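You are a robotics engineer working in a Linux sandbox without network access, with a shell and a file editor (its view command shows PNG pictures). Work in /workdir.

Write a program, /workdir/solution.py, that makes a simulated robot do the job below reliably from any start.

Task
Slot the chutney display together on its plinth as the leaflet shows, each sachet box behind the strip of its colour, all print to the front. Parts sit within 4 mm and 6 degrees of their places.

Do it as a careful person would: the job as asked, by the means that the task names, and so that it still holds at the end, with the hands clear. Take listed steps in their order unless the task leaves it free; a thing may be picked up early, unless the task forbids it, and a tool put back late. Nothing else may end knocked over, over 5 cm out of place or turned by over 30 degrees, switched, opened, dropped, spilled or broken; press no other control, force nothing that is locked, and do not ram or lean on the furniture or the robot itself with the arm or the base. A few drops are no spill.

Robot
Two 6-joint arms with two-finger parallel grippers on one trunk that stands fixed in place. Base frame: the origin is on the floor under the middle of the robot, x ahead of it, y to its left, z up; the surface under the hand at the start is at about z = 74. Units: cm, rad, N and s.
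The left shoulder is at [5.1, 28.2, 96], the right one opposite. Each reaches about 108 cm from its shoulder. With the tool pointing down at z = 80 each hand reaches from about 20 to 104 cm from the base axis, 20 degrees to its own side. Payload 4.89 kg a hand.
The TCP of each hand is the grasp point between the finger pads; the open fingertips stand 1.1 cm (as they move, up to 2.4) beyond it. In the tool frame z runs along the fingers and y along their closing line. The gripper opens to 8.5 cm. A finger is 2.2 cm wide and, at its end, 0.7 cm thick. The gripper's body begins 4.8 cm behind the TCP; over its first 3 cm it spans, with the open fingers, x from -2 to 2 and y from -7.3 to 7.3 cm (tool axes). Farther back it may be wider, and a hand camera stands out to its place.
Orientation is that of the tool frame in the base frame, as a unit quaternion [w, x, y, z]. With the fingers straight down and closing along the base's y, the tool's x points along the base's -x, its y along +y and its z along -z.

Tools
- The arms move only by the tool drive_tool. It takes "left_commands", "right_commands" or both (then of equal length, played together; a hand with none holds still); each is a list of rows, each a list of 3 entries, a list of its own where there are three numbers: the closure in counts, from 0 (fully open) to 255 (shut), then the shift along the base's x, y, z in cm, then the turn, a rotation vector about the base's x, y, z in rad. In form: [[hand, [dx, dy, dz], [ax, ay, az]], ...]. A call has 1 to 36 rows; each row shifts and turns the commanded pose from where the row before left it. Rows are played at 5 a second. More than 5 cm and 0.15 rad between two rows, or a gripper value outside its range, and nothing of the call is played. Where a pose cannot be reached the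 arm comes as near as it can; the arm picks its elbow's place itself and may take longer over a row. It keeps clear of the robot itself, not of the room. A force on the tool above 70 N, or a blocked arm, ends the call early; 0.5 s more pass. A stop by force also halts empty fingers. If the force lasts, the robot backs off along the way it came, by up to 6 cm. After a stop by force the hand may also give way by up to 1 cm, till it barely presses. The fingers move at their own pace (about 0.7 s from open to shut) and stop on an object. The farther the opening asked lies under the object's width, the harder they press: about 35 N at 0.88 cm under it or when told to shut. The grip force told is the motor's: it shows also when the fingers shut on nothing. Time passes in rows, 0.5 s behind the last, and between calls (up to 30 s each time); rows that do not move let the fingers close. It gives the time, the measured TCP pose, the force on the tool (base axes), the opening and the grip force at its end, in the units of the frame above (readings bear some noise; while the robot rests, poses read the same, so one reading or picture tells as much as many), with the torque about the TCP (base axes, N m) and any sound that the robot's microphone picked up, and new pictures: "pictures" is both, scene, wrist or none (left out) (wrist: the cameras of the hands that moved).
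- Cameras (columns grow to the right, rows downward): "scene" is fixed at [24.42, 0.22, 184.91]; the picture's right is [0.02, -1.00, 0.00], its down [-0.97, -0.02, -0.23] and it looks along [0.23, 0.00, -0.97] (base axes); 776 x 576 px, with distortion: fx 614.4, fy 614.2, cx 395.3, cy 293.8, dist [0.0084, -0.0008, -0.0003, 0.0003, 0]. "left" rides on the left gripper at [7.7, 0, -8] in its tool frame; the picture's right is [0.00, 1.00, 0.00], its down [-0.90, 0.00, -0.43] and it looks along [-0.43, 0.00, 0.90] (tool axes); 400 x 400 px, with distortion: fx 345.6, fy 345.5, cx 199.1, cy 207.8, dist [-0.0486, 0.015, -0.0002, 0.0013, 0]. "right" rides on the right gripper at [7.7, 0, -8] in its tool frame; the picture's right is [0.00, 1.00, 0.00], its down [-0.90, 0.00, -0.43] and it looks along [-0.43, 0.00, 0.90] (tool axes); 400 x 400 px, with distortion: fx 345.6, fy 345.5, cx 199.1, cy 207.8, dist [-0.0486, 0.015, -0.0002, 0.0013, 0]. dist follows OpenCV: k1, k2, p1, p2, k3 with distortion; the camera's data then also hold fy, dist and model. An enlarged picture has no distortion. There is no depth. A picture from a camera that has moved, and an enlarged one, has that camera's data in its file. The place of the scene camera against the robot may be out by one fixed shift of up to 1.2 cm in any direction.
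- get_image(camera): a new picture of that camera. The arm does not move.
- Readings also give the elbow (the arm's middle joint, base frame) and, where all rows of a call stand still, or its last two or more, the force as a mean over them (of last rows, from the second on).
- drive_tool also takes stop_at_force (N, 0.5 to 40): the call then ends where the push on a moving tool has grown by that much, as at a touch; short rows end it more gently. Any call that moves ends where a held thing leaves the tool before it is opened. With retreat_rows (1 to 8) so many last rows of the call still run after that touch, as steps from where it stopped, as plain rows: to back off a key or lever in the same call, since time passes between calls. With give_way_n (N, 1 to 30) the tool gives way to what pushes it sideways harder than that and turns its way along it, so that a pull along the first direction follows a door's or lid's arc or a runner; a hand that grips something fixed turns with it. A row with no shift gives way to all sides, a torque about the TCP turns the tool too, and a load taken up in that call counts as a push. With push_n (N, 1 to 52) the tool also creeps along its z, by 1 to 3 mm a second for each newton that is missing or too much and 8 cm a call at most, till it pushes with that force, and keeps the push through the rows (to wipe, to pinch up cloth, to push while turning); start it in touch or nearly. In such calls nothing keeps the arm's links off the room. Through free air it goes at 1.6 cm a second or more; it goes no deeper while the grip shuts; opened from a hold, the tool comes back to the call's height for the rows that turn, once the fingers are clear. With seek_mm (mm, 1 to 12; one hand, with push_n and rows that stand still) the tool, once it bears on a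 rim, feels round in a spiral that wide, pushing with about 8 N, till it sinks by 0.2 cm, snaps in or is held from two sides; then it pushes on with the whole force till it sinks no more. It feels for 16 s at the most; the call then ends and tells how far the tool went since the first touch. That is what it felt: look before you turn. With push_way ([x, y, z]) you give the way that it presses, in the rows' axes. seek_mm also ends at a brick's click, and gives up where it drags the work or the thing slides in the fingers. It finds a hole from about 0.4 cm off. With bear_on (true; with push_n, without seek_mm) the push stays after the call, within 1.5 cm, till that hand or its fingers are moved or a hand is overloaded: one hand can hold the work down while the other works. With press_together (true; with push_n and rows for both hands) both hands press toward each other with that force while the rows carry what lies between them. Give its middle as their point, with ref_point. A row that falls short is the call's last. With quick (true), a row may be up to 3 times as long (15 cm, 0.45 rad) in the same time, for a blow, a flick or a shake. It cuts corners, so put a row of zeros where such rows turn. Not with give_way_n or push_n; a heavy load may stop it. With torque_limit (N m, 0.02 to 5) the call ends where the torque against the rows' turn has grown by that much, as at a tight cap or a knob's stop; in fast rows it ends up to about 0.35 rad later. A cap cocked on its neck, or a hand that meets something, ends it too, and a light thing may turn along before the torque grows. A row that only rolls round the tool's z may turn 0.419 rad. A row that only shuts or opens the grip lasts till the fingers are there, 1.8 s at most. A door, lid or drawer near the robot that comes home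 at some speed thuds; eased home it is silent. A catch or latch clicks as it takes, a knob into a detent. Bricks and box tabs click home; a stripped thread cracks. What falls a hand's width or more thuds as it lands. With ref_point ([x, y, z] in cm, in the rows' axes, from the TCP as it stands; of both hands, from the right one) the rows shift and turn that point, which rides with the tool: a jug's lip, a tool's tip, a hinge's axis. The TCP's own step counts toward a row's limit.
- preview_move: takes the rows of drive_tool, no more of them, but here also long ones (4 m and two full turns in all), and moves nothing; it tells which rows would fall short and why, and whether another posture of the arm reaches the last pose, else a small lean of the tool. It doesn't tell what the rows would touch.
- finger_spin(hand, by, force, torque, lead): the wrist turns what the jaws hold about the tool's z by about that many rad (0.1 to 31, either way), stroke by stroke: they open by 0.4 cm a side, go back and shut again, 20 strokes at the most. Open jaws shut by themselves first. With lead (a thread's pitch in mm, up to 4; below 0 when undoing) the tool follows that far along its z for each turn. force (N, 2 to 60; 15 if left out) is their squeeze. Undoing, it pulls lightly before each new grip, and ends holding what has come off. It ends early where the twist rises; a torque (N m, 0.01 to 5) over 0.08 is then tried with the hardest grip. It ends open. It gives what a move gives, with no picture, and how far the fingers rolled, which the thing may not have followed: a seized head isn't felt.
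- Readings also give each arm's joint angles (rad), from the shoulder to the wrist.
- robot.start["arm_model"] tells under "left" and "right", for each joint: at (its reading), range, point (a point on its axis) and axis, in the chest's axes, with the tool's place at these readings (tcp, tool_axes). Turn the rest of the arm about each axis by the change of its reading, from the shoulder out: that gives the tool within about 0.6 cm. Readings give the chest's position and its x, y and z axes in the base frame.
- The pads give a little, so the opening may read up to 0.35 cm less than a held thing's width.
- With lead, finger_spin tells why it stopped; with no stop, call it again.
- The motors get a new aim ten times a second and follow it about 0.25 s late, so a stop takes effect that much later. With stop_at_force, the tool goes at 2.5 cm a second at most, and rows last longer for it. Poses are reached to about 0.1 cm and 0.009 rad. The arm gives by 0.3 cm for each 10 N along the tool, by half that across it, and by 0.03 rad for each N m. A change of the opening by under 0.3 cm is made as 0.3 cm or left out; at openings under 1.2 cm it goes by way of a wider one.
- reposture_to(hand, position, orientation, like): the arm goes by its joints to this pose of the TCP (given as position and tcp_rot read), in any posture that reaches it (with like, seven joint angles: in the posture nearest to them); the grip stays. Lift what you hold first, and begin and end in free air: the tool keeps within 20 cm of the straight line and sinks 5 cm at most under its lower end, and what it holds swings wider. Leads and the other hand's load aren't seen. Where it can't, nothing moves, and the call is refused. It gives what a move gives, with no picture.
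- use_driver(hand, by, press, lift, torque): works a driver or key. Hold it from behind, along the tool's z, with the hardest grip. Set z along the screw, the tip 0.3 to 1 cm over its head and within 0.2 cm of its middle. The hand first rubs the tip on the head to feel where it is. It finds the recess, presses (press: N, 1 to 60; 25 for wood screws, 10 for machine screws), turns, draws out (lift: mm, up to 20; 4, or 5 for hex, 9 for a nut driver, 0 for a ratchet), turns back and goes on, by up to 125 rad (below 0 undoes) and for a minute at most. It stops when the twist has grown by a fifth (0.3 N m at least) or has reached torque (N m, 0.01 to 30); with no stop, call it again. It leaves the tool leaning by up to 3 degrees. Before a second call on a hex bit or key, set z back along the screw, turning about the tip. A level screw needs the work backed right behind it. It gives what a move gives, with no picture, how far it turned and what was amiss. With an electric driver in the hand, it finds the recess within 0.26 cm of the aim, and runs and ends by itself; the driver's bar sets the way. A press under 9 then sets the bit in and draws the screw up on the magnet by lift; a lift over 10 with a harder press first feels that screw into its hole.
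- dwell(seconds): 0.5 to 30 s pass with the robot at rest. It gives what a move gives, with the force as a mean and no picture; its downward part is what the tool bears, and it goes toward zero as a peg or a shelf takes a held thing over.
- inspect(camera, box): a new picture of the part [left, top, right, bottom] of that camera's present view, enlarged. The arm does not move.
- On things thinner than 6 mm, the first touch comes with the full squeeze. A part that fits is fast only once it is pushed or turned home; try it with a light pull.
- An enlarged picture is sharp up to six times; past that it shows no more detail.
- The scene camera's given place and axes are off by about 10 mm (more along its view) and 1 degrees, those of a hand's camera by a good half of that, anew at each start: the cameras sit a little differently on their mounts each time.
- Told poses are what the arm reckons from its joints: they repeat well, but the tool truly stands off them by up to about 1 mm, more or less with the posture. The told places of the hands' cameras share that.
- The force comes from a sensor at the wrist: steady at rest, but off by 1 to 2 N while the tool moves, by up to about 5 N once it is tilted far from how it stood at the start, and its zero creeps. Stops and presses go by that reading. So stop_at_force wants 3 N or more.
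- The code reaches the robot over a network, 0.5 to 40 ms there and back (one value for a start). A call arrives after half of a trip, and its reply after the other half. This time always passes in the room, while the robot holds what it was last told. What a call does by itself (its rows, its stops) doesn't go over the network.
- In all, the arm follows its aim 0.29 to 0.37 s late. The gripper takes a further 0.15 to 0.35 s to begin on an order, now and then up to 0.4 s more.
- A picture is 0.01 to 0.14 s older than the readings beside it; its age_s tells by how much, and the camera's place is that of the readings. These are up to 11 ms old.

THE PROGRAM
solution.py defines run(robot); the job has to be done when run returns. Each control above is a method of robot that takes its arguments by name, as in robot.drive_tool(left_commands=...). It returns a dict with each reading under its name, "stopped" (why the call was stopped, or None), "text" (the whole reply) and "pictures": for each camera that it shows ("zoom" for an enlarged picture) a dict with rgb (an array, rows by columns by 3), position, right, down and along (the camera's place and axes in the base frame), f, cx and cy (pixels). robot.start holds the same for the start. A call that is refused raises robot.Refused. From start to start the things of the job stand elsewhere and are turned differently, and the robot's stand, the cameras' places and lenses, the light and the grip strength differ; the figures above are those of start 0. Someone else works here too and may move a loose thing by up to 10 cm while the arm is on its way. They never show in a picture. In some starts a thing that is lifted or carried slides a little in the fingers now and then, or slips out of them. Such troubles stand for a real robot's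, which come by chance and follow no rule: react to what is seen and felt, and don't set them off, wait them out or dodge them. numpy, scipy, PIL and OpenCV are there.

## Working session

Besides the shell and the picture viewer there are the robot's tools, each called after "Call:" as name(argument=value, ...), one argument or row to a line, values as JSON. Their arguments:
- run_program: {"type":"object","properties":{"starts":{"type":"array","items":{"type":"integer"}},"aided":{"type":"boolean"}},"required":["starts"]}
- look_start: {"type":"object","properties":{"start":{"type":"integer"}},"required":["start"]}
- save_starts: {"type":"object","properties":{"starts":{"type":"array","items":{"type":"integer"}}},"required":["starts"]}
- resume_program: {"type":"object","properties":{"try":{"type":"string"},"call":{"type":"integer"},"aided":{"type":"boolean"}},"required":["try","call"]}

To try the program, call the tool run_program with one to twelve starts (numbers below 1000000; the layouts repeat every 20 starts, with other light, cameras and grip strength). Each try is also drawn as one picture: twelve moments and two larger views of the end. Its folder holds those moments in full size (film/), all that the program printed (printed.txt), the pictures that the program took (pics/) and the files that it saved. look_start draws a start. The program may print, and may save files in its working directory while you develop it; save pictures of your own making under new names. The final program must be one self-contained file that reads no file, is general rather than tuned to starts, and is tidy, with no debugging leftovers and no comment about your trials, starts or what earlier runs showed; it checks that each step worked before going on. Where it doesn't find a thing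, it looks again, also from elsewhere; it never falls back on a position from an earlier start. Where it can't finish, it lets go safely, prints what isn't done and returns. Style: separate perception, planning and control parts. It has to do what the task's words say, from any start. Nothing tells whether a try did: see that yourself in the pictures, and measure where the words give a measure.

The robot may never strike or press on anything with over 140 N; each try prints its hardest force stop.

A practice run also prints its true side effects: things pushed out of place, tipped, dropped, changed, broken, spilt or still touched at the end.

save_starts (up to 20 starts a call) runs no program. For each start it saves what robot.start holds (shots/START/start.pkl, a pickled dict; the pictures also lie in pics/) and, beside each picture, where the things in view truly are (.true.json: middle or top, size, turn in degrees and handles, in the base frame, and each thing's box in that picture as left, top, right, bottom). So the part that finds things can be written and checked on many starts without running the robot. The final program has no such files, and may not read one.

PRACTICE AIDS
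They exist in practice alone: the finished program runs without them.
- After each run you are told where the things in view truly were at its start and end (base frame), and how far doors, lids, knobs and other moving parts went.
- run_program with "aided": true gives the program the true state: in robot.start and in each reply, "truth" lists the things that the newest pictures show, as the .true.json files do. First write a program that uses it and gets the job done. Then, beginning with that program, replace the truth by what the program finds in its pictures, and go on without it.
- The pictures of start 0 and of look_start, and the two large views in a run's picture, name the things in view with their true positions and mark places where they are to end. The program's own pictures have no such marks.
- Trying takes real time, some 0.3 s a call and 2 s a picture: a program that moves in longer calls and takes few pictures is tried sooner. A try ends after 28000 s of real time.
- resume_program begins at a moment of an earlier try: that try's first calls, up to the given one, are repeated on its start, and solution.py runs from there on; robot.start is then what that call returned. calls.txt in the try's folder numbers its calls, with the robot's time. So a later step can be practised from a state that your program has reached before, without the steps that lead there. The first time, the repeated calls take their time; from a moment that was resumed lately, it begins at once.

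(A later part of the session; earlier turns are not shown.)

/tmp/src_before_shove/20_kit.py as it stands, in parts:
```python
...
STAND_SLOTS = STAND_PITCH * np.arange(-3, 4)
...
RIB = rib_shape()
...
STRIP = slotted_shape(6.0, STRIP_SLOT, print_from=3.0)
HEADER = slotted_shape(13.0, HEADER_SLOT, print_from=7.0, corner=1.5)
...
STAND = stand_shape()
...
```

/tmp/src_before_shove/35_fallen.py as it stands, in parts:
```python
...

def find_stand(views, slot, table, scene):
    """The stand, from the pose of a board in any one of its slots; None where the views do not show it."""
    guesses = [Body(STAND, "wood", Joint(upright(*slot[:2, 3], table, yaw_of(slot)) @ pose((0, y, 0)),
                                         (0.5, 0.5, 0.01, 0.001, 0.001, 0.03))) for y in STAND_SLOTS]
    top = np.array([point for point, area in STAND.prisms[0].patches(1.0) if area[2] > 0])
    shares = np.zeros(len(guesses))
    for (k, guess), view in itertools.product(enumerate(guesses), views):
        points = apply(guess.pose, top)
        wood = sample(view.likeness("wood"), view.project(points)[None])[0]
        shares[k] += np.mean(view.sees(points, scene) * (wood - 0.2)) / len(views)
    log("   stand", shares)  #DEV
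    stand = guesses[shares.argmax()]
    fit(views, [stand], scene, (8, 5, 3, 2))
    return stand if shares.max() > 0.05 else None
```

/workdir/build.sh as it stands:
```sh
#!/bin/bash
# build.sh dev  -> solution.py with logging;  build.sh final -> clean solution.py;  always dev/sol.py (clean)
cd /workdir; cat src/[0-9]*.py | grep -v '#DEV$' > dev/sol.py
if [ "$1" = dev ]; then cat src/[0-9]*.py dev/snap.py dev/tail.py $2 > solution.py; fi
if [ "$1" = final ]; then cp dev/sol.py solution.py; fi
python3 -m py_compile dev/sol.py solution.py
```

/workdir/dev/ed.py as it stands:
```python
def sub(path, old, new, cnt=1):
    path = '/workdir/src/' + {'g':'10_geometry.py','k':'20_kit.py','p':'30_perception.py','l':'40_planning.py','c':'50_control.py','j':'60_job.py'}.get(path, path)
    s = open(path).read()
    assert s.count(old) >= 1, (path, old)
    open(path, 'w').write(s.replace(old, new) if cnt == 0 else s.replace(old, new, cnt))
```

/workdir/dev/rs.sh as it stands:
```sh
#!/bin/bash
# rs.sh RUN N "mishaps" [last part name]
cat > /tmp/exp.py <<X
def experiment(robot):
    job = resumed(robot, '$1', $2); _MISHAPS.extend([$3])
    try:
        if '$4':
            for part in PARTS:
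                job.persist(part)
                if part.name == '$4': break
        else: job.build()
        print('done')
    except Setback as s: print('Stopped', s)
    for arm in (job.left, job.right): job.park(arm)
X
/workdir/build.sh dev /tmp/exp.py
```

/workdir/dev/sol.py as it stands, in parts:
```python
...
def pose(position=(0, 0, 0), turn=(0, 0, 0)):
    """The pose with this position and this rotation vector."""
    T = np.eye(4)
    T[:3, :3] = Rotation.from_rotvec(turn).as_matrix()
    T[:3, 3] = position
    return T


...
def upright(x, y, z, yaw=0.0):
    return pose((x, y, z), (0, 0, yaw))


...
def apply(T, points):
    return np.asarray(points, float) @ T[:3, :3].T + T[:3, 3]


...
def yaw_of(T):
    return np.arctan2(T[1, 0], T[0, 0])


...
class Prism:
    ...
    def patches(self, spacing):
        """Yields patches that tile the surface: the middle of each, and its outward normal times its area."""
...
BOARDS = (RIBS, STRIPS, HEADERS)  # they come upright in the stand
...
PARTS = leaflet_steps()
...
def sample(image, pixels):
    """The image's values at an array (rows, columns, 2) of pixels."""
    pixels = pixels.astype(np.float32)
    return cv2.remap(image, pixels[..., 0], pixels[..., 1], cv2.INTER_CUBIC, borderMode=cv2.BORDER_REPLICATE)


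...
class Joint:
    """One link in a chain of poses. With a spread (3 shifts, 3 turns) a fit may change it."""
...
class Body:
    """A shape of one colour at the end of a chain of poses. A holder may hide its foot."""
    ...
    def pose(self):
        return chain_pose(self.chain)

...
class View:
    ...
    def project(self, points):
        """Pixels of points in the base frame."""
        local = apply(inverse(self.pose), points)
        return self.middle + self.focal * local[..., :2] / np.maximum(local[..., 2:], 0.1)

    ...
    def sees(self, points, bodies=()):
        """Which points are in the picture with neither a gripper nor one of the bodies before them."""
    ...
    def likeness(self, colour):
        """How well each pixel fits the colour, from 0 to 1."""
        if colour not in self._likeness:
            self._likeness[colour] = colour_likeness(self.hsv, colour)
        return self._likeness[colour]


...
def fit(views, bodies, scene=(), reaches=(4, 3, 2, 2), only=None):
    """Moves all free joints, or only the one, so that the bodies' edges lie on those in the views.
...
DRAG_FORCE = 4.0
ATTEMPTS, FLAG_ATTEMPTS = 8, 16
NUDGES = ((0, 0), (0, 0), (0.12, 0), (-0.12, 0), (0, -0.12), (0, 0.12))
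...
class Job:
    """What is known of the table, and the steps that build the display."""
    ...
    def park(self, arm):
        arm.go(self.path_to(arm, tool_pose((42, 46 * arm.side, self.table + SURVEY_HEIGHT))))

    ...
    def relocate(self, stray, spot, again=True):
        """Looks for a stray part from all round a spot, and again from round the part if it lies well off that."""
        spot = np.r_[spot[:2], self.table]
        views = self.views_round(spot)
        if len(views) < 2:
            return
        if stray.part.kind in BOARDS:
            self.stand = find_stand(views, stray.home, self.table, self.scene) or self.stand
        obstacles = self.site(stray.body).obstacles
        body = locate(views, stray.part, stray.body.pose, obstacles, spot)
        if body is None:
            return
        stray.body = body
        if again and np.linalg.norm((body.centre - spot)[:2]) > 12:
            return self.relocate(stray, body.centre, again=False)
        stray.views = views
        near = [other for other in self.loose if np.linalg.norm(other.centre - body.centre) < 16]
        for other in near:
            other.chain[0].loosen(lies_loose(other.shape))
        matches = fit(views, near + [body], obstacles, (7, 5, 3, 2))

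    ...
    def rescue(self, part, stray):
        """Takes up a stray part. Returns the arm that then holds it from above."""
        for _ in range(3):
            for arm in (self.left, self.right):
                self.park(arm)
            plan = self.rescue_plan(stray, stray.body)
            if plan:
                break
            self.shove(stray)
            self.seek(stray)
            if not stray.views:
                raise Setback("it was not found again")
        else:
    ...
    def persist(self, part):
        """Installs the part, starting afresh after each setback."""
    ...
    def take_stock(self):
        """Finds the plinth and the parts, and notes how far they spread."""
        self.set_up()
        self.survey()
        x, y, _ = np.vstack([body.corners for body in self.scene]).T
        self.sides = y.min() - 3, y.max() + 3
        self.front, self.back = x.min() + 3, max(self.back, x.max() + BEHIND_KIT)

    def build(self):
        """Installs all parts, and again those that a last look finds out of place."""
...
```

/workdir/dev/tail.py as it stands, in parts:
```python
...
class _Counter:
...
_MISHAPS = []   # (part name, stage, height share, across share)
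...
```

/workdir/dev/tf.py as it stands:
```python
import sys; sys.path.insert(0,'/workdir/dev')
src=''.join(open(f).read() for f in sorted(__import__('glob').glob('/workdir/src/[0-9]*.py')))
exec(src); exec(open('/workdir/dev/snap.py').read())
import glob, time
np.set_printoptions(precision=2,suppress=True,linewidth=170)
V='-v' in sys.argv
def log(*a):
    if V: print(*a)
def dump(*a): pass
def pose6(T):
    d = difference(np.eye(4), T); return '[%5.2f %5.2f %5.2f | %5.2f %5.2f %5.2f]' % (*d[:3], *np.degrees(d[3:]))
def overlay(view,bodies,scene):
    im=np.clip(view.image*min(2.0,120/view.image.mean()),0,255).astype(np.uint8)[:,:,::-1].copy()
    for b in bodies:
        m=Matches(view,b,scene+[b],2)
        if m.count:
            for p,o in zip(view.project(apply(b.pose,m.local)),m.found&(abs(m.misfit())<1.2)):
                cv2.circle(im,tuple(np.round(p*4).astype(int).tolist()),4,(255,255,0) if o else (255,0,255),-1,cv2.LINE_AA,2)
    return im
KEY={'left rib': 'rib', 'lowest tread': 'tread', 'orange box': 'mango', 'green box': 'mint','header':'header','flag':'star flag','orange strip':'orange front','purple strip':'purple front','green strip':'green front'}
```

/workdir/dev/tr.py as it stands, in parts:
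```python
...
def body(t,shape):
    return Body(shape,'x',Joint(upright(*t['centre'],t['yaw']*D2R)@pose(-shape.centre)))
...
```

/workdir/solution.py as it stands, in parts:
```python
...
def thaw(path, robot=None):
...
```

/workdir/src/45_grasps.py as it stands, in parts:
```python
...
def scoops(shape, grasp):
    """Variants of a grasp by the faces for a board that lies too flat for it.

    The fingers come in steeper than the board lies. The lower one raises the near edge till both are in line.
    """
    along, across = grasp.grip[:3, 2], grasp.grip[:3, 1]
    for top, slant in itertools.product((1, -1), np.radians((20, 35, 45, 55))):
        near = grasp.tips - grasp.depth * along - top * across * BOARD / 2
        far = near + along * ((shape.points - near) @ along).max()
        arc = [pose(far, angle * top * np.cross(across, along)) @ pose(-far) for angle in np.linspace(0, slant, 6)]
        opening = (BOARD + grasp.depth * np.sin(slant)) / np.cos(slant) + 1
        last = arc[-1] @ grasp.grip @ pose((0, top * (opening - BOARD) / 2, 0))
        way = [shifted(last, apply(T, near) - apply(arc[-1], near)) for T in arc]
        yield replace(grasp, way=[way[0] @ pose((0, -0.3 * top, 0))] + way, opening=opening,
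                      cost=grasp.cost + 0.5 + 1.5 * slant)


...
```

```bash
cd /workdir && sed -i 's/np.radians((20, 35, 45, 55))/np.radians((20, 35, 45))/' src/45_grasps.py && grep -E "dump .* rescue|   stand |SETBACK|grasp " runs/052_start10/log.txt | awk '$1>1300' | cut -c1-150; cat > dev/tq.py <<'EOF'
exec(open('/workdir/dev/tf.py').read())
for f in sorted(glob.glob('/workdir/runs/052_start10/c*.pkl')):
    job=thaw(f)
    if job.stand: print(f[-8:],job.stand.pose[:3,3],round(np.degrees(yaw_of(job.stand.pose)),1),[np.round(s.home[:3,3],1) for s in job.strays])
EOF
python3 dev/tq.py | tail -14
```

```text
 1311 SETBACK header it slipped out of the fingers
 1336    stand [0.3  0.33 0.35 0.31 0.25 0.13 0.01]
 1362    dump 93 rescue
 1362 grasp red [74.84 25.32 76.2 ] yaw -91.4 tilt 90.1 opening 3.9 width 0.5 [-9.1  0.  11. ] False 7 [ -1.36 -35.09   0.92]
 1380 SETBACK header it slipped out of the fingers
 1405    stand [0.29 0.35 0.37 0.33 0.26 0.15 0.03]
 1459    stand [ 0.41  0.43  0.45  0.4   0.27  0.13 -0.01]
 1519    stand [ 0.37  0.38  0.38  0.33  0.23  0.1  -0.04]
 1543    dump 97 rescue
 1543 grasp red [74.08 28.55 76.19] yaw -97.1 tilt 90.1 opening 3.9 width 0.5 [-9.1  0.   6.5] False 7 [ -7.07 -34.77   4.43]
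 1547 SETBACK header the fingers touched something on their way in
 1576    stand [ 0.35  0.36  0.37  0.32  0.23  0.09 -0.04]
 1633    stand [ 0.37  0.39  0.39  0.35  0.25  0.1  -0.04]
 1691    stand [ 0.37  0.39  0.38  0.34  0.25  0.11 -0.04]
 1715    dump 101 rescue
 1715 grasp red [74.27 28.58 76.21] yaw -96.1 tilt 90.0 opening 3.1 width 0.5 [-9.1  0.   6.5] False 7 [ -6.13 -44.86   4.87]
 1719 SETBACK header the fingers touched something on their way in
 1748    stand [ 0.39  0.4   0.4   0.36  0.26  0.12 -0.03]
 1807    stand [ 0.37  0.39  0.39  0.35  0.25  0.11 -0.03]
 1832    dump 104 rescue
 1832 grasp red [74.36 28.57 76.19] yaw -95.8 tilt 90.1 opening 2.6 width 0.5 [-9.1  0.   6.5] False 7 [ -5.75 -54.8    5.67]
 1836 SETBACK header the fingers touched something on their way in
 1867    stand [ 0.37  0.38  0.39  0.35  0.25  0.1  -0.04]
 1924    stand [ 0.39  0.4   0.41  0.37  0.26  0.11 -0.03]
 1981    stand [ 0.38  0.4   0.4   0.36  0.26  0.12 -0.03]
 2035    stand [0.33 0.4  0.42 0.38 0.31 0.18 0.04]
 2035 SETBACK header it could not be slid to where it can be gripped
 2060    stand [0.33 0.4  0.42 0.39 0.32 0.18 0.04]
 2085    dump 110 rescue
 2085 grasp red [75.68 25.21 76.19] yaw -96.0 tilt 90.2 opening 3.9 width 0.5 [-9.1  0.   8.7] False 7 [ -5.95 -34.89   3.82]
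 2103 SETBACK header it slipped out of the fingers
0745.pkl [60.39 32.08 73.94] -90.7 []
0747.pkl [60.39 32.08 73.94] -90.7 [array([65.5, 32.2, 74.4])]
0809.pkl [60.38 32.27 74.  ] -90.7 []
0812.pkl [60.38 32.27 74.  ] -90.7 [array([65.5, 32.2, 74.4])]
0840.pkl [60.38 32.27 74.01] -90.7 []
0843.pkl [60.38 32.27 74.01] -90.7 [array([65.5, 32.2, 74.4])]
0944.pkl [55.79 33.1  74.  ] -88.7 [array([65.5, 32.2, 74.4])]
0946.pkl [55.79 33.1  74.  ] -88.7 [array([65.5, 32.2, 74.4])]
1061.pkl [55.9  33.21 74.01] -89.2 [array([65.5, 32.2, 74.4])]
1063.pkl [55.9  33.21 74.01] -89.2 [array([65.5, 32.2, 74.4])]
1135.pkl [55.93 33.22 74.  ] -89.5 [array([65.5, 32.2, 74.4])]
1137.pkl [55.93 33.22 74.  ] -89.5 [array([65.5, 32.2, 74.4])]
1266.pkl [60.6  32.46 74.01] -92.3 [array([65.5, 32.2, 74.4])]
1294.pkl [60.59 32.45 74.01] -92.3 []
```

```bash
cd /workdir && cat > /tmp/e.py <<'EOF'
import sys,re; sys.path.insert(0,'/workdir/dev')
from ed import sub
F='35_fallen.py'
sub(F,'''def find_stand(views, slot, table, scene):
    """The stand, from the pose of a board in any one of its slots; None where the views do not show it."""
''','''def find_stand(views, slot, cover, table, scene):
    """The stand, from the pose of a board in any one of its slots; None where the views do not show it.

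    cover is the colour of a part that may lie on it.
    """
''')
sub(F,'''        wood = sample(view.likeness("wood"), view.project(points)[None])[0]
        shares[k] += np.mean(view.sees(points, scene) * (wood - 0.2)) / len(views)
''','''        wood = sample(np.maximum(view.likeness("wood"), 0.4 * view.likeness(cover)), view.project(points)[None])[0]
        shares[k] += np.mean(view.sees(points, scene) * (wood - 0.35)) / len(views)
''')
sub('j','find_stand(views, stray.home, self.table, self.scene)','find_stand(views, stray.home, stray.part.colour, self.table, self.scene)')
EOF
python3 /tmp/e.py; grep -n -A8 "^def keep" dev/*.py; cat > dev/tq.py <<'EOF'
exec(open('/workdir/dev/tf.py').read())
def log(*a): print(*a,end=' ')
for run in sorted(glob.glob('/workdir/runs/04[89]_*')+glob.glob('/workdir/runs/052_*')):
    last=None
    for f in sorted(glob.glob(run+'/c*.pkl')):
        job=thaw(f)
        for st in job.strays:
            if st.views and st.part.kind in BOARDS:
                key=(st.part.name,tuple(np.round(st.body.centre)))
                if key==last: continue
                last=key
                scene=[b for b in job.scene if b is not st.body]
                print(run[-11:],f[-8:-4],st.part.name[:8],end='')
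                s=find_stand(st.views,st.home,st.part.colour,job.table,scene); print(s and s.pose[:2,3])
EOF
python3 dev/tq.py
```

```text
dev/tail.py:52:def keep(name, *things):
dev/tail.py-53-    freeze(things, 'm%03d.pkl' % (_N[0] + 1))
dev/tail.py-54-def trouble(job, part, setback):
dev/tail.py-55-    if 'slipped' not in str(setback): print('%.0f' % job.left.readings['time'], part.name, setback)
dev/tail.py-56-    log('   at', [(a.name, a.pose[:3, 3], a.width) for a in (job.left, job.right)])
dev/tail.py-57-    checkpoint(job, 'setback')
dev/tail.py-58-_MISHAPS = []   # (part name, stage, height share, across share)
dev/tail.py-59-def mishap(job, arm, stage, path=None):
dev/tail.py-60-    for m in _MISHAPS:
049_start15 0617 header   stand [0.15 0.28 0.42 0.29 0.22 0.18 0.14] [55.16 28.25]
049_start18 0344 orange s   stand [-0.04  0.02  0.07  0.13  0.21  0.3   0.23] [63.29 33.72]
/052_start0 0176 left rib   stand [ 0.05  0.08  0.09  0.09  0.07  0.03 -0.02] [62.28 39.26]
052_start10 0944 header   stand [ 0.29  0.32  0.33  0.3   0.19  0.05 -0.09] [60.83 33.06]
052_start10 1266 header   stand [ 0.27  0.33  0.36  0.33  0.25  0.12 -0.02] [60.6  32.46]
052_start17 0254 left rib   stand [ 0.11  0.09  0.07  0.01 -0.04 -0.09 -0.12] [53.71 27.76]
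052_start17 0254 left rib   stand [ 0.13  0.08  0.03 -0.01 -0.03 -0.05 -0.04] [58.76 27.64]
052_start17 0280 left rib   stand [ 0.05  0.04  0.02 -0.   -0.03 -0.11 -0.18] [53.68 27.51]
052_start17 0280 left rib   stand [ 0.13  0.08  0.03 -0.01 -0.03 -0.05 -0.04] [58.75 27.68]
052_start17 0306 left rib   stand [ 0.05  0.04  0.02 -0.   -0.03 -0.11 -0.18] [53.58 27.61]
052_start17 0306 left rib   stand [ 0.13  0.08  0.03 -0.01 -0.03 -0.05 -0.04] [58.74 27.65]
052_start17 0331 left rib   stand [ 0.05  0.04  0.02 -0.   -0.04 -0.11 -0.18] [53.61 27.64]
052_start17 0331 left rib   stand [ 0.13  0.08  0.03 -0.01 -0.03 -0.05 -0.04] [58.75 27.68]
052_start17 0356 left rib   stand [ 0.06  0.04  0.02 -0.   -0.03 -0.11 -0.18] [53.59 27.68]
052_start17 0356 left rib   stand [ 0.13  0.08  0.03 -0.01 -0.03 -0.05 -0.04] [58.75 27.71]
052_start17 0381 left rib   stand [ 0.06  0.04  0.02 -0.   -0.03 -0.11 -0.18] [53.67 27.58]
052_start17 0381 left rib   stand [ 0.13  0.08  0.03 -0.01 -0.03 -0.05 -0.04] [58.72 27.58]
/052_start6 0201 middle r   stand [ 0.18  0.22  0.19  0.12  0.05 -0.03 -0.09] [44.96 20.2 ]
```

```bash
cd /workdir && cat > /tmp/e.py <<'EOF'
import sys,re; sys.path.insert(0,'/workdir/dev')
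from ed import sub
F='35_fallen.py'
s=open('/workdir/src/'+F).read()
i=s.index('def find_stand(')
s=s[:i]+'''def stand_round(slot, table, offset=0.0):
    """The stand that has its middle this far from a board's slot."""
    T = upright(*slot[:2, 3], table, yaw_of(slot)) @ pose((0, offset, 0))
    return Body(STAND, "wood", Joint(T, (0.5, 0.5, 0.01, 0.001, 0.001, 0.03)))


def full_stand(bodies, table):
    """The stand while all the boards among the bodies are still in it, or None."""
    boards = [body for body in bodies if body.shape in (RIB, STRIP, HEADER)]
    if len(boards) != len(STAND_SLOTS):
        return None
    middle = np.mean([board.centre for board in boards], axis=0)
    return stand_round(min(boards, key=lambda board: np.linalg.norm((board.centre - middle)[:2])).pose, table)


def find_stand(views, slot, cover, last, table, scene):
    """The stand, from the pose of a board in any one of its slots; the last known one where the views do not show it.

    cover is the colour of a part that may lie on it.
    """
    guesses = [stand_round(slot, table, offset) for offset in STAND_SLOTS]
    top = np.array([point for point, area in STAND.prisms[0].patches(1.0) if area[2] > 0])
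    shares = np.array([0.05 * bool(last and np.linalg.norm(guess.centre - last.centre) < 2) for guess in guesses])
    for (k, guess), view in itertools.product(enumerate(guesses), views):
        points = apply(guess.pose, top)
        wood = sample(np.maximum(view.likeness("wood"), 0.4 * view.likeness(cover)), view.project(points)[None])[0]
        shares[k] += np.mean(view.sees(points, scene) * (wood - 0.35)) / len(views)
    log("   stand", shares)  #DEV
    stand = guesses[shares.argmax()]
    fit(views, [stand], scene, (8, 5, 3, 2))
    return stand if shares.max() > 0.08 else last
'''
open('/workdir/src/'+F,'w').write(s)
sub('j','find_stand(views, stray.home, stray.part.colour, self.table, self.scene) or self.stand','find_stand(views, stray.home, stray.part.colour, self.stand, self.table, self.scene)')
sub('j','''        x, y, _ = np.vstack([body.corners for body in self.scene]).T
''','''        self.stand = full_stand(self.loose, self.table)
        log("stand", self.stand and self.stand.centre)  #DEV
        x, y, _ = np.vstack([body.corners for body in self.scene]).T
''')
EOF
python3 /tmp/e.py; grep -n "STAND_SLOTS\|STAND_PITCH" src/20_kit.py; grep -n -A8 "^def stand_shape" src/20_kit.py; dev/rs.sh 052_start10 843 ""
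```

```text
21:STAND_PITCH = 5.0                # between the slots of the stand in which the boards come
22:STAND_SLOTS = STAND_PITCH * np.arange(-3, 4)
81:    marks = throats([(0, y, 21.2, SLOT) for y in STAND_SLOTS], STAND_TOP)
80:def stand_shape():
81-    marks = throats([(0, y, 21.2, SLOT) for y in STAND_SLOTS], STAND_TOP)
82-    return Shape([block((-11.5, 11.5), (-16.5, 16.5), (0, STAND_TOP))], 0.7, marks)
83-
84-
85-def flag_shape():
86-    angles = np.arange(24) * np.pi / 12
87-    radii = np.where(np.arange(24) % 2, 2.7, 3.4)
88-    star = np.column_stack([radii * np.sin(angles), 18.0 + radii * np.cos(angles)])
```

Call:
resume_program(
  try="052_start10",
  call=843,
  aided=true,
)

```text
start 10: the program ran to its end; ended at 2444 s after 512 calls; force stops 0; side effects: none; picture: runs/055_start10/film.png
truly, at the start (base frame, cm): display plinth middle [59.7, 2.7, 75.2], turned -101.0 degrees; stepped rib middle [65.4, 32.1, 84.0], turned -91.0 degrees; stepped rib middle [70.3, 32.0, 84.0], turned -91.0 degrees; stepped rib middle [75.3, 32.0, 84.0], turned -91.0 degrees; display tread middle [40.3, -32.6, 75.6], turned -86.0 degrees; orange front strip middle [50.4, 32.3, 77.6], turned -91.0 degrees; mango sachet box middle [68.0, -27.2, 76.8], turned -89.0 degrees; display tread middle [48.6, -32.0, 75.6], turned -86.0 degrees; green front strip middle [55.4, 32.2, 77.6], turned -91.0 degrees; mint sachet box middle [41.4, 2.2, 76.8], turned -78.0 degrees; display tread middle [56.8, -31.4, 75.6], turned -86.0 degrees; purple front strip middle [45.4, 32.4, 77.6], turned -91.0 degrees; date sachet box middle [72.5, -27.0, 76.8], turned -90.0 degrees; red header board middle [60.4, 32.2, 81.1], turned -91.0 degrees; star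 flag middle [68.1, -40.5, 85.2], turned -103.0 degrees; flag foot middle [68.6, -40.6, 75.5], turned -103.0 degrees
truly, at the end (base frame, cm): display plinth middle [59.9, 2.8, 75.2], turned -102.0 degrees; stepped rib middle [61.4, 10.1, 83.9], turned -12.0 degrees; stepped rib middle [59.8, 2.8, 83.9], turned -12.0 degrees; stepped rib middle [58.3, -4.6, 83.9], turned -12.0 degrees; display tread middle [53.7, 4.0, 80.6], turned -102.0 degrees; orange front strip middle [51.0, 4.6, 79.8], turned -102.0 degrees; mango sachet box middle [53.6, 4.1, 83.7], turned -102.0 degrees; display tread middle [59.5, 2.8, 85.1], turned -102.0 degrees; green front strip middle [56.8, 3.4, 84.3], turned -102.0 degrees; mint sachet box middle [59.5, 2.9, 88.2], turned -102.0 degrees; display tread middle [65.3, 1.6, 89.6], turned -102.0 degrees; purple front strip middle [62.7, 2.1, 88.8], turned -102.0 degrees; date sachet box middle [65.3, 1.6, 92.7], turned -102.0 degrees; red header board middle [68.6, 0.9, 95.9], turned -102.0 degrees; star flag middle [51.2, -7.6, 85.2], turned -102.0 degrees; coriander sauce bottle middle [51.2, -54.2, 84.2], turned -55.0 degrees
1415 header it lies where it cannot be gripped
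1447 header it lies where it cannot be gripped
1908 header it could not be slid to where it can be gripped
2022 header the fingers touched something on their way in
2138 header the fingers touched something on their way in
done
```

```bash
cd /workdir && grep -E "SETBACK|LOCATED|stopped|grasp |shove|pushed|PLACED|handover |stand " runs/055_start10/log.txt | cut -c1-165 | head -40
```

```text
 1405    stand [ 0.23  0.28  0.36  0.28  0.21  0.1  -0.02]
 1405 LOCATED header red [75.47 24.8  76.2 ] yaw -97.8 tilt 90.1 ERR rel [ 0.01  0.11 -0.02] yaw -0.2 tilt 90 plinth [-0.13 -0.07  0.02]
 1415 SETBACK header it lies where it cannot be gripped
 1438    stand [ 0.26  0.32  0.4   0.32  0.24  0.11 -0.03]
 1438 LOCATED header red [75.46 24.79 76.2 ] yaw -97.7 tilt 90.2 ERR rel [ 0.02  0.1  -0.02] yaw -0.2 tilt 90 plinth [-0.13 -0.07  0.02]
 1447 SETBACK header it lies where it cannot be gripped
 1469    stand [ 0.26  0.32  0.4   0.32  0.24  0.11 -0.03]
 1469 LOCATED header red [75.47 24.79 76.2 ] yaw -97.8 tilt 90.1 ERR rel [ 0.02  0.11 -0.02] yaw -0.2 tilt 90 plinth [-0.13 -0.07  0.02]
 1478 shove [-7.26  9.55  0.  ] True [75.47 24.79 78.85] False
 1502 left stopped: stopped in row 7 (left hand): the force on the tool changed by as much [75.45, 24.78, 78.89] [1.0, 0.7, 0.6] 0.0
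 1530    stand [ 0.39  0.42  0.48  0.33  0.18  0.04 -0.08]
 1530 LOCATED header red [72.95 28.33 76.2 ] yaw -95.3 tilt 90.1 ERR rel [-0.01  0.08 -0.02] yaw -0.7 tilt 90 plinth [-0.13 -0.07  0.02]
 1540 shove [0.39 4.18 0.  ] False [71.81 15.98 77.68] True
 1567 pushed [0.34 4.21 0.  ] [ 0.5  1.1 -0.7]
 1588    stand [ 0.33  0.33  0.39  0.29  0.16  0.01 -0.13]
 1588 LOCATED header red [73.25 31.66 76.19] yaw -95.4 tilt 90.1 ERR rel [-0.05  0.08 -0.02] yaw -0.8 tilt 90 plinth [-0.13 -0.07  0.02]
 1613 grasp red [73.24 31.69 76.2 ] yaw -95.4 tilt 90.1 opening 3.1 width 0.5 [-9.1  0.  11. ] False 7 [ -5.36 -44.88   4.31]
 1629 SETBACK header it slipped out of the fingers
 1655    stand [ 0.33  0.34  0.4   0.3   0.18  0.03 -0.11]
 1655 LOCATED header red [73.17 29.8  76.2 ] yaw -96.0 tilt 90.1 ERR rel [-0.09  0.09 -0.02] yaw -0.4 tilt 90 plinth [-0.13 -0.07  0.02]
 1681 grasp red [73.15 29.82 76.21] yaw -95.9 tilt 90.1 opening 3.1 width 0.5 [-9.1  0.  11. ] False 7 [ -5.92 -44.87   4.71]
 1697 SETBACK header it slipped out of the fingers
 1723    stand [ 0.33  0.35  0.41  0.31  0.19  0.04 -0.09]
 1723 LOCATED header red [73.11 28.15 76.2 ] yaw -96.7 tilt 90.1 ERR rel [-0.03  0.03 -0.01] yaw -0.1 tilt 90 plinth [-0.13 -0.07  0.02]
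 1732 shove [-6.32  8.    0.  ] False [80.53 18.75 78.51] False
 1764 pushed [-6.29  8.03  0.06] [ 0.3  0.4 -0.6]
 1788    stand [ 0.31  0.32  0.4   0.22  0.07 -0.07 -0.14]
 1788 LOCATED header red [68.32 31.85 76.21] yaw -115.6 tilt 90.0 ERR rel [-0.03  0.04 -0.01] yaw -0.0 tilt 90 plinth [-0.13 -0.07  0.02]
 1797 shove [-5.14  2.46  0.  ] False [75.89 28.22 78.5 ] False
 1827 pushed [-5.08  2.48  0.06] [0.4 0.6 0.2]
 1848    stand [ 0.23  0.27  0.4   0.2   0.06 -0.03 -0.06]
 1848 LOCATED header red [64.42 33.79 76.19] yaw -115.8 tilt 90.2 ERR rel [ 0.03  0.06 -0.02] yaw -0.2 tilt 90 plinth [-0.13 -0.07  0.02]
 1856 shove [-12.47  -4.34   0.  ] False [75.73 37.72 78.62] True
 1886 pushed [-12.37  -4.38  -0.04] [0.5 0.3 0.5]
 1908    stand [0.11 0.25 0.4  0.23 0.2  0.19 0.16]
 1908 LOCATED header red [55.74 33.35 76.19] yaw -98.3 tilt 90.2 ERR rel [-0.03  0.06 -0.03] yaw -0.7 tilt 90 plinth [-0.13 -0.07  0.02]
 1908 SETBACK header it could not be slid to where it can be gripped
 1933    stand [0.1  0.25 0.4  0.22 0.19 0.17 0.14]
 1933 LOCATED header red [55.73 33.34 76.18] yaw -98.3 tilt 90.2 ERR rel [-0.03  0.06 -0.03] yaw -0.7 tilt 90 plinth [-0.13 -0.07  0.02]
 1942 shove [-0.82 -5.64  0.  ] False [57.53 45.61 78.48] True
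```

```bash
cd /workdir && grep -E "SETBACK|LOCATED|stopped|grasp |shove|pushed|PLACED|handover |dump .* rescue" runs/055_start10/log.txt | awk '$1>1935' | cut -c1-165 | head -30
```

```text
 1942 shove [-0.82 -5.64  0.  ] False [57.53 45.61 78.48] True
 1968 pushed [-0.85 -5.56 -0.06] [-0.2  0.7 -0.2]
 1994 LOCATED header red [54.99 28.49 76.2 ] yaw -98.5 tilt 90.1 ERR rel [-0.09  0.11 -0.02] yaw -0.9 tilt 90 plinth [-0.13 -0.07  0.02]
 2018    dump 15 rescue
 2018 grasp red [55.04 28.51 76.2 ] yaw -98.6 tilt 90.1 opening 3.1 width 0.5 [9.1 0.  2. ] False 7 [-8.6  44.4  -6.64]
 2022 left stopped: stopped in row 10 (left hand): the force on the tool changed by as muc [49.05, 18.77, 77.92] [-1.5, 3.4, 0.1] 3.11
 2022 SETBACK header the fingers touched something on their way in
 2052 LOCATED header red [54.99 28.49 76.2 ] yaw -98.5 tilt 90.1 ERR rel [-0.08  0.11 -0.02] yaw -0.9 tilt 90 plinth [-0.13 -0.07  0.02]
 2061 shove [-4.15  0.62  0.  ] False [63.3  27.25 78.49] True
 2089 pushed [-4.24  0.65 -0.03] [ 0.8  0.7 -0.4]
 2110 LOCATED header red [51.99 28.94 76.2 ] yaw -98.1 tilt 90.1 ERR rel [-0.04  0.12 -0.01] yaw -0.5 tilt 90 plinth [-0.13 -0.07  0.02]
 2136    dump 18 rescue
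 2136 grasp red [52.02 28.95 76.2 ] yaw -98.2 tilt 90.1 opening 2.6 width 0.5 [9.1 0.  4.3] False 7 [-8.26 54.32 -7.79]
 2138 left stopped: stopped in row 4 (left hand): the force on the tool changed by as much [47.95, 16.09, 79.25] [-1.9, 4.7, 2.4] 2.6
 2138 SETBACK header the fingers touched something on their way in
 2169 LOCATED header red [51.99 28.94 76.2 ] yaw -98.1 tilt 90.1 ERR rel [-0.03  0.12 -0.01] yaw -0.5 tilt 90 plinth [-0.13 -0.07  0.02]
 2195    dump 20 rescue
 2195 grasp red [52.03 28.93 76.2 ] yaw -98.3 tilt 90.1 opening 2.6 width 0.5 [9.1 0.  2. ] False 7 [-8.3  54.34 -7.85]
 2210 handover [0.  0.  9.7] [ 46.     0.92 106.39] [-90.  45.  -0.] [-90. -45.  -0.]
 2275 PLACED header True [ 0.05  0.02 -0.04 |  0.20 -0.12 -0.08]
 2289 grasp yellow [ 68.05 -40.5   85.16] yaw -102.5 tilt 2.6 opening 3.3 width 1.1 [ 0.   -0.15 15.8 ] True 1 [77.46 -0.68 -2.49]
 2316 right stopped: stopped in row 6 (right hand): the force on the tool changed by as muc [51.54, -7.74, 94.39] [-1.2, 0.5, 1.5] 1.09
 2431 PLACED flag True [ 0.02 -0.01  0.01 |  0.51  0.08  0.01]
```

```bash
cd /workdir && cat > /tmp/e.py <<'EOF'
import sys,re; sys.path.insert(0,'/workdir/dev')
from ed import sub
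sub('45_grasps.py','np.radians((20, 35, 45))','np.radians((20, 28, 36))')
sub('j','ATTEMPTS, FLAG_ATTEMPTS = 8, 16','ATTEMPTS, FLAG_ATTEMPTS, SHOVES = 10, 16, 5')
sub('j','''        for _ in range(3):
            for arm in (self.left, self.right):
                self.park(arm)''','''        for _ in range(SHOVES):
            for arm in (self.left, self.right):
                self.park(arm)''')
EOF
python3 /tmp/e.py; cat > dev/exp_slips.py <<'EOF'
def experiment(robot):
    job = Job(_Counter(robot))
    try:
        job.take_stock()
        rng = np.random.default_rng(int(abs(job.plinth.pose[0, 3]) * 1000))
        for group in (PARTS[:3], PARTS[3:6], PARTS[6:9], PARTS[9:12], PARTS[12:13]):
            part = group[rng.integers(len(group))]
            _LATER.append((part.name, 'lifted', 0, 0) if rng.random() < 0.1 else (part.name, 'carry', int(rng.integers(3, 15)), 0))
        log(_LATER)
        for part in PARTS:
            _MISHAPS[:] = [m for m in _LATER if m[0] == part.name]
            job.persist(part)
        job.build(); print('built')
    except Setback as s: print('Stopped', s)
    for arm in (job.left, job.right): job.park(arm)
_LATER = []
EOF
./build.sh dev dev/exp_slips.py
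```

```text
(no output)
```

Call:
run_program(
  starts=[17,1,3,8,11,16],
  aided=true,
)

```text
start 17: the program ran to its end; ended at 1107 s after 698 calls; force stops 0; side effects: none; picture: runs/056_start17/film.png
truly, at the start (base frame, cm): display plinth middle [57.5, 0.0, 75.2], turned -90.0 degrees; stepped rib middle [63.6, 27.7, 84.0], turned -90.0 degrees; stepped rib middle [68.6, 27.7, 84.0], turned -90.0 degrees; stepped rib middle [73.6, 27.7, 84.0], turned -90.0 degrees; display tread middle [40.3, -28.2, 75.6], turned -91.0 degrees; orange front strip middle [48.6, 27.7, 77.6], turned -90.0 degrees; mango sachet box middle [67.3, -24.3, 76.8], turned -93.0 degrees; display tread middle [48.5, -28.4, 75.6], turned -91.0 degrees; green front strip middle [53.6, 27.7, 77.6], turned -90.0 degrees; mint sachet box middle [42.3, -0.1, 76.8], turned -90.0 degrees; display tread middle [56.8, -28.6, 75.6], turned -91.0 degrees; purple front strip middle [43.6, 27.7, 77.6], turned -90.0 degrees; date sachet box middle [72.2, -26.8, 76.8], turned -89.0 degrees; red header board middle [58.6, 27.7, 81.1], turned -90.0 degrees; star flag middle [63.7, -39.8, 85.2], turned -88.0 degrees; flag foot middle [64.3, -39.8, 75.5], turned -88.0 degrees
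truly, at the end (base frame, cm): display plinth middle [57.5, 0.0, 75.2], turned -90.0 degrees; stepped rib middle [57.4, 7.5, 83.9], turned 0.0 degrees; stepped rib middle [57.4, 0.0, 83.9], turned 0.0 degrees; stepped rib middle [57.4, -7.5, 83.9], turned 0.0 degrees; display tread middle [51.1, 0.0, 80.6], turned -90.0 degrees; orange front strip middle [48.4, 0.0, 79.8], turned -90.0 degrees; mango sachet box middle [51.1, 0.0, 83.7], turned -90.0 degrees; display tread middle [57.1, 0.0, 85.1], turned -90.0 degrees; green front strip middle [54.4, 0.0, 84.3], turned -90.0 degrees; mint sachet box middle [57.2, 0.0, 88.2], turned -90.0 degrees; display tread middle [63.1, -0.1, 89.6], turned -90.0 degrees; purple front strip middle [60.4, 0.0, 88.8], turned -90.0 degrees; date sachet box middle [63.2, -0.2, 92.7], turned -90.0 degrees; red header board middle [66.4, -0.1, 95.9], turned -90.0 degrees; star flag middle [51.2, -12.2, 85.2], turned -90.0 degrees; coriander sauce bottle middle [51.2, -54.2, 84.2], turned -55.0 degrees
built

start 1: the program ran to its end; ended at 1132 s after 707 calls; force stops 0; side effects: none; picture: runs/056_start1/film.png
truly, at the start (base frame, cm): display plinth middle [58.7, -7.1, 75.2], turned -89.0 degrees; stepped rib middle [61.6, 29.5, 84.0], turned -85.0 degrees; stepped rib middle [66.6, 30.0, 84.0], turned -85.0 degrees; stepped rib middle [71.6, 30.4, 84.0], turned -85.0 degrees; display tread middle [42.5, -34.8, 75.6], turned -86.0 degrees; orange front strip middle [46.7, 28.2, 77.6], turned -85.0 degrees; mango sachet box middle [66.6, -31.6, 76.8], turned -97.0 degrees; display tread middle [50.7, -34.3, 75.6], turned -86.0 degrees; green front strip middle [51.7, 28.7, 77.6], turned -85.0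 degrees; mint sachet box middle [40.8, 6.9, 76.8], turned -85.0 degrees; display tread middle [59.0, -33.8, 75.6], turned -86.0 degrees; purple front strip middle [41.7, 27.8, 77.6], turned -85.0 degrees; date sachet box middle [72.5, -32.0, 76.8], turned -90.0 degrees; red header board middle [56.7, 29.1, 81.1], turned -85.0 degrees; star flag middle [69.6, -44.6, 85.2], turned -88.0 degrees; board stand middle [56.7, 29.1, 75.0], turned -85.0 degrees
truly, at the end (base frame, cm): display plinth middle [58.7, -7.1, 75.2], turned -89.0 degrees; stepped rib middle [58.6, 0.4, 83.9], turned 1.0 degrees; stepped rib middle [58.7, -7.1, 83.9], turned 1.0 degrees; stepped rib middle [58.8, -14.6, 83.9], turned 1.0 degrees; display tread middle [52.4, -7.2, 80.6], turned -89.0 degrees; orange front strip middle [49.7, -7.2, 79.8], turned -89.0 degrees; mango sachet box middle [52.4, -7.2, 83.7], turned -89.0 degrees; display tread middle [58.3, -7.2, 85.1], turned -90.0 degrees; green front strip middle [55.7, -7.1, 84.3], turned -90.0 degrees; mint sachet box middle [58.3, -7.1, 88.2], turned -89.0 degrees; display tread middle [64.3, -7.1, 89.6], turned -89.0 degrees; purple front strip middle [61.7, -7.1, 88.8], turned -89.0 degrees; date sachet box middle [64.4, -7.1, 92.7], turned -89.0 degrees; red header board middle [67.7, -7.1, 95.9], turned -89.0 degrees; star flag middle [52.7, -19.3, 85.2], turned -89.0 degrees; coriander sauce bottle middle [51.2, -59.2, 84.2], turned -55.0 degrees
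built

start 3: the program ran to its end; ended at 2292 s after 1656 calls; force stops 0; side effects: none; picture: runs/056_start3/film.png
truly, at the start (base frame, cm): display plinth middle [54.2, 2.4, 75.2], turned -82.0 degrees; stepped rib middle [58.6, 32.8, 84.0], turned -89.0 degrees; stepped rib middle [63.6, 32.9, 84.0], turned -89.0 degrees; stepped rib middle [68.6, 32.9, 84.0], turned -89.0 degrees; display tread middle [35.5, -29.0, 75.6], turned -92.0 degrees; orange front strip middle [43.6, 32.6, 77.6], turned -89.0 degrees; mango sachet box middle [61.1, -25.5, 76.8], turned -83.0 degrees; display tread middle [43.8, -29.3, 75.6], turned -92.0 degrees; green front strip middle [48.6, 32.7, 77.6], turned -89.0 degrees; mint sachet box middle [33.3, 7.1, 76.8], turned -87.0 degrees; display tread middle [52.1, -29.5, 75.6], turned -92.0 degrees; purple front strip middle [38.6, 32.6, 77.6], turned -89.0 degrees; date sachet box middle [66.7, -24.5, 76.8], turned -88.0 degrees; red header board middle [53.6, 32.8, 81.1], turned -89.0 degrees; star flag middle [62.2, -41.4, 85.2], turned -77.0 degrees; leaflet middle [79.7, -22.9, 87.3], turned -90.0 degrees
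truly, at the end (base frame, cm): display plinth middle [54.2, 2.4, 75.2], turned -82.0 degrees; stepped rib middle [53.2, 9.8, 83.9], turned 8.0 degrees; stepped rib middle [54.2, 2.4, 83.9], turned 8.0 degrees; stepped rib middle [55.2, -5.1, 83.9], turned 8.0 degrees; display tread middle [48.0, 1.5, 80.6], turned -82.0 degrees; orange front strip middle [45.2, 1.2, 79.8], turned -82.0 degrees; mango sachet box middle [48.0, 1.4, 83.7], turned -82.0 degrees; display tread middle [53.8, 2.3, 85.1], turned -82.0 degrees; green front strip middle [51.2, 2.0, 84.3], turned -82.0 degrees; mint sachet box middle [53.8, 2.3, 88.2], turned -83.0 degrees; display tread middle [59.8, 3.2, 89.6], turned -82.0 degrees; purple front strip middle [57.1, 2.8, 88.8], turned -82.0 degrees; date sachet box middle [59.8, 3.2, 92.7], turned -82.0 degrees; red header board middle [13.3, 25.1, 3.4], turned -118.0 degrees; star flag middle [62.2, -41.4, 85.2], turned -77.0 degrees; coriander sauce bottle middle [46.2, -54.2, 84.2], turned -55.0 degrees
1300 header the fingers touched something on their way in
1558 header the fingers touched something on their way in
2016 header it was not found
2281 header it was not found
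Stopped the header failed, as it was not found

start 8: the program ran to its end; ended at 1411 s after 854 calls; force stops 0; side effects: none; picture: runs/056_start8/film.png
truly, at the start (base frame, cm): display plinth middle [64.4, -2.3, 75.2], turned -92.0 degrees; stepped rib middle [73.7, 30.3, 84.0], turned -86.0 degrees; stepped rib middle [78.7, 30.6, 84.0], turned -86.0 degrees; stepped rib middle [83.7, 30.9, 84.0], turned -86.0 degrees; display tread middle [46.5, -31.2, 75.6], turned -82.0 degrees; orange front strip middle [58.7, 29.4, 77.6], turned -86.0 degrees; mango sachet box middle [71.0, -25.9, 76.8], turned -94.0 degrees; display tread middle [54.7, -30.0, 75.6], turned -82.0 degrees; green front strip middle [63.7, 29.7, 77.6], turned -86.0 degrees; mint sachet box middle [47.0, -0.4, 76.8], turned -116.0 degrees; display tread middle [62.9, -28.8, 75.6], turned -82.0 degrees; purple front strip middle [53.7, 29.0, 77.6], turned -86.0 degrees; date sachet box middle [77.0, -27.0, 76.8], turned -92.0 degrees; red header board middle [68.7, 30.0, 81.1], turned -86.0 degrees; star flag middle [70.7, -41.2, 85.2], turned -107.0 degrees; flag foot middle [71.3, -41.3, 75.5], turned -107.0 degrees
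truly, at the end (base frame, cm): display plinth middle [64.4, -2.3, 75.2], turned -92.0 degrees; stepped rib middle [64.8, 5.2, 83.9], turned -2.0 degrees; stepped rib middle [64.5, -2.3, 83.9], turned -2.0 degrees; stepped rib middle [64.2, -9.8, 83.9], turned -2.0 degrees; display tread middle [58.2, -2.1, 80.6], turned -92.0 degrees; orange front strip middle [55.5, -2.0, 79.8], turned -92.0 degrees; mango sachet box middle [58.2, -2.0, 83.7], turned -92.0 degrees; display tread middle [64.2, -2.2, 85.1], turned -92.0 degrees; green front strip middle [61.5, -2.2, 84.3], turned -92.0 degrees; mint sachet box middle [64.2, -2.3, 88.2], turned -92.0 degrees; display tread middle [70.2, -2.5, 89.6], turned -92.0 degrees; purple front strip middle [67.5, -2.4, 88.8], turned -92.0 degrees; date sachet box middle [70.2, -2.4, 92.7], turned -93.0 degrees; red header board middle [73.5, -2.7, 95.9], turned -92.0 degrees; star flag middle [57.7, -14.0, 85.2], turned -92.0 degrees; coriander sauce bottle middle [56.2, -54.2, 84.2], turned -55.0 degrees
built

start 11: the program ran to its end; ended at 1272 s after 795 calls; force stops 0; side effects: none; picture: runs/056_start11/film.png
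truly, at the start (base frame, cm): display plinth middle [64.8, 8.3, 75.2], turned -89.0 degrees; stepped rib middle [77.5, 40.3, 84.0], turned -84.0 degrees; stepped rib middle [82.5, 40.8, 84.0], turned -84.0 degrees; stepped rib middle [87.5, 41.3, 84.0], turned -84.0 degrees; display tread middle [46.5, -21.9, 75.6], turned -81.0 degrees; orange front strip middle [62.6, 38.6, 77.6], turned -84.0 degrees; mango sachet box middle [70.3, -17.0, 76.8], turned -92.0 degrees; display tread middle [54.7, -20.6, 75.6], turned -81.0 degrees; green front strip middle [67.6, 39.2, 77.6], turned -84.0 degrees; mint sachet box middle [46.7, 11.5, 76.8], turned -54.0 degrees; display tread middle [62.9, -19.3, 75.6], turned -81.0 degrees; purple front strip middle [57.7, 38.1, 77.6], turned -84.0 degrees; date sachet box middle [76.5, -15.3, 76.8], turned -87.0 degrees; red header board middle [72.6, 39.7, 81.1], turned -84.0 degrees; star flag middle [74.8, -30.1, 85.2], turned -77.0 degrees; tread rest middle [54.7, -20.6, 74.7], turned -81.0 degrees
truly, at the end (base frame, cm): display plinth middle [64.8, 8.3, 75.2], turned -89.0 degrees; stepped rib middle [64.7, 15.9, 83.9], turned 1.0 degrees; stepped rib middle [64.8, 8.4, 83.9], turned 1.0 degrees; stepped rib middle [64.9, 0.9, 83.9], turned 1.0 degrees; display tread middle [58.5, 8.3, 80.6], turned -90.0 degrees; orange front strip middle [55.8, 8.3, 79.8], turned -89.0 degrees; mango sachet box middle [58.4, 8.2, 83.7], turned 91.0 degrees; display tread middle [64.5, 8.4, 85.1], turned -90.0 degrees; green front strip middle [61.8, 8.3, 84.3], turned -89.0 degrees; mint sachet box middle [64.4, 8.3, 88.2], turned -90.0 degrees; display tread middle [70.5, 8.4, 89.6], turned -89.0 degrees; purple front strip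 middle [67.8, 8.4, 88.8], turned -89.0 degrees; date sachet box middle [70.5, 8.4, 92.7], turned -89.0 degrees; red header board middle [73.8, 8.4, 95.9], turned -89.0 degrees; star flag middle [58.7, -3.9, 85.2], turned -89.0 degrees; coriander sauce bottle middle [56.2, -44.2, 84.2], turned -55.0 degrees
647 green strip it was no longer where it had been seen
built

start 16: the program ran to its end; ended at 413 s after 260 calls; force stops 0; side effects: none; picture: runs/056_start16/film.png
truly, at the start (base frame, cm): display plinth middle [60.3, -5.8, 75.2], turned -93.0 degrees; stepped rib middle [60.9, 24.1, 84.0], turned -84.0 degrees; stepped rib middle [65.9, 24.7, 84.0], turned -84.0 degrees; stepped rib middle [70.9, 25.2, 84.0], turned -84.0 degrees; display tread middle [40.0, -33.1, 75.6], turned -88.0 degrees; orange front strip middle [46.0, 22.5, 77.6], turned -84.0 degrees; mango sachet box middle [65.6, -30.3, 76.8], turned -94.0 degrees; display tread middle [48.3, -32.8, 75.6], turned -88.0 degrees; green front strip middle [51.0, 23.0, 77.6], turned -84.0 degrees; mint sachet box middle [42.2, -7.9, 76.8], turned -61.0 degrees; display tread middle [56.6, -32.4, 75.6], turned -88.0 degrees; purple front strip middle [41.0, 21.9, 77.6], turned -84.0 degrees; date sachet box middle [72.5, -32.0, 76.8], turned -90.0 degrees; red header board middle [56.0, 23.6, 81.1], turned -84.0 degrees; star flag middle [64.5, -46.4, 85.2], turned -104.0 degrees; flag foot middle [65.1, -46.6, 75.5], turned -104.0 degrees
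truly, at the end (base frame, cm): display plinth middle [60.3, -5.8, 75.2], turned -93.0 degrees; stepped rib middle [60.7, 1.7, 83.9], turned -3.0 degrees; stepped rib middle [58.7, 15.4, 76.6], turned -80.0 degrees; stepped rib middle [70.9, 25.2, 84.0], turned -84.0 degrees; display tread middle [40.0, -33.1, 75.6], turned -88.0 degrees; orange front strip middle [46.0, 22.5, 77.6], turned -84.0 degrees; mango sachet box middle [65.6, -30.3, 76.8], turned -94.0 degrees; display tread middle [48.3, -32.8, 75.6], turned -88.0 degrees; green front strip middle [51.0, 23.0, 77.6], turned -84.0 degrees; mint sachet box middle [42.2, -7.9, 76.8], turned -61.0 degrees; display tread middle [56.6, -32.4, 75.6], turned -88.0 degrees; purple front strip middle [41.0, 21.9, 77.6], turned -84.0 degrees; date sachet box middle [72.5, -32.0, 76.8], turned -90.0 degrees; red header board middle [55.5, 23.5, 81.1], turned -84.0 degrees; star flag middle [64.5, -46.4, 85.2], turned -104.0 degrees; coriander sauce bottle middle [51.2, -59.2, 84.2], turned -55.0 degrees
187 middle rib it lies where it cannot be gripped
216 middle rib it lies where it cannot be gripped
243 middle rib it lies where it cannot be gripped
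270 middle rib it lies where it cannot be gripped
298 middle rib it lies where it cannot be gripped
325 middle rib it lies where it cannot be gripped
353 middle rib it lies where it cannot be gripped
381 middle rib it lies where it cannot be gripped
409 middle rib it lies where it cannot be gripped
Stopped the middle rib failed, as it lies where it cannot be gripped
```

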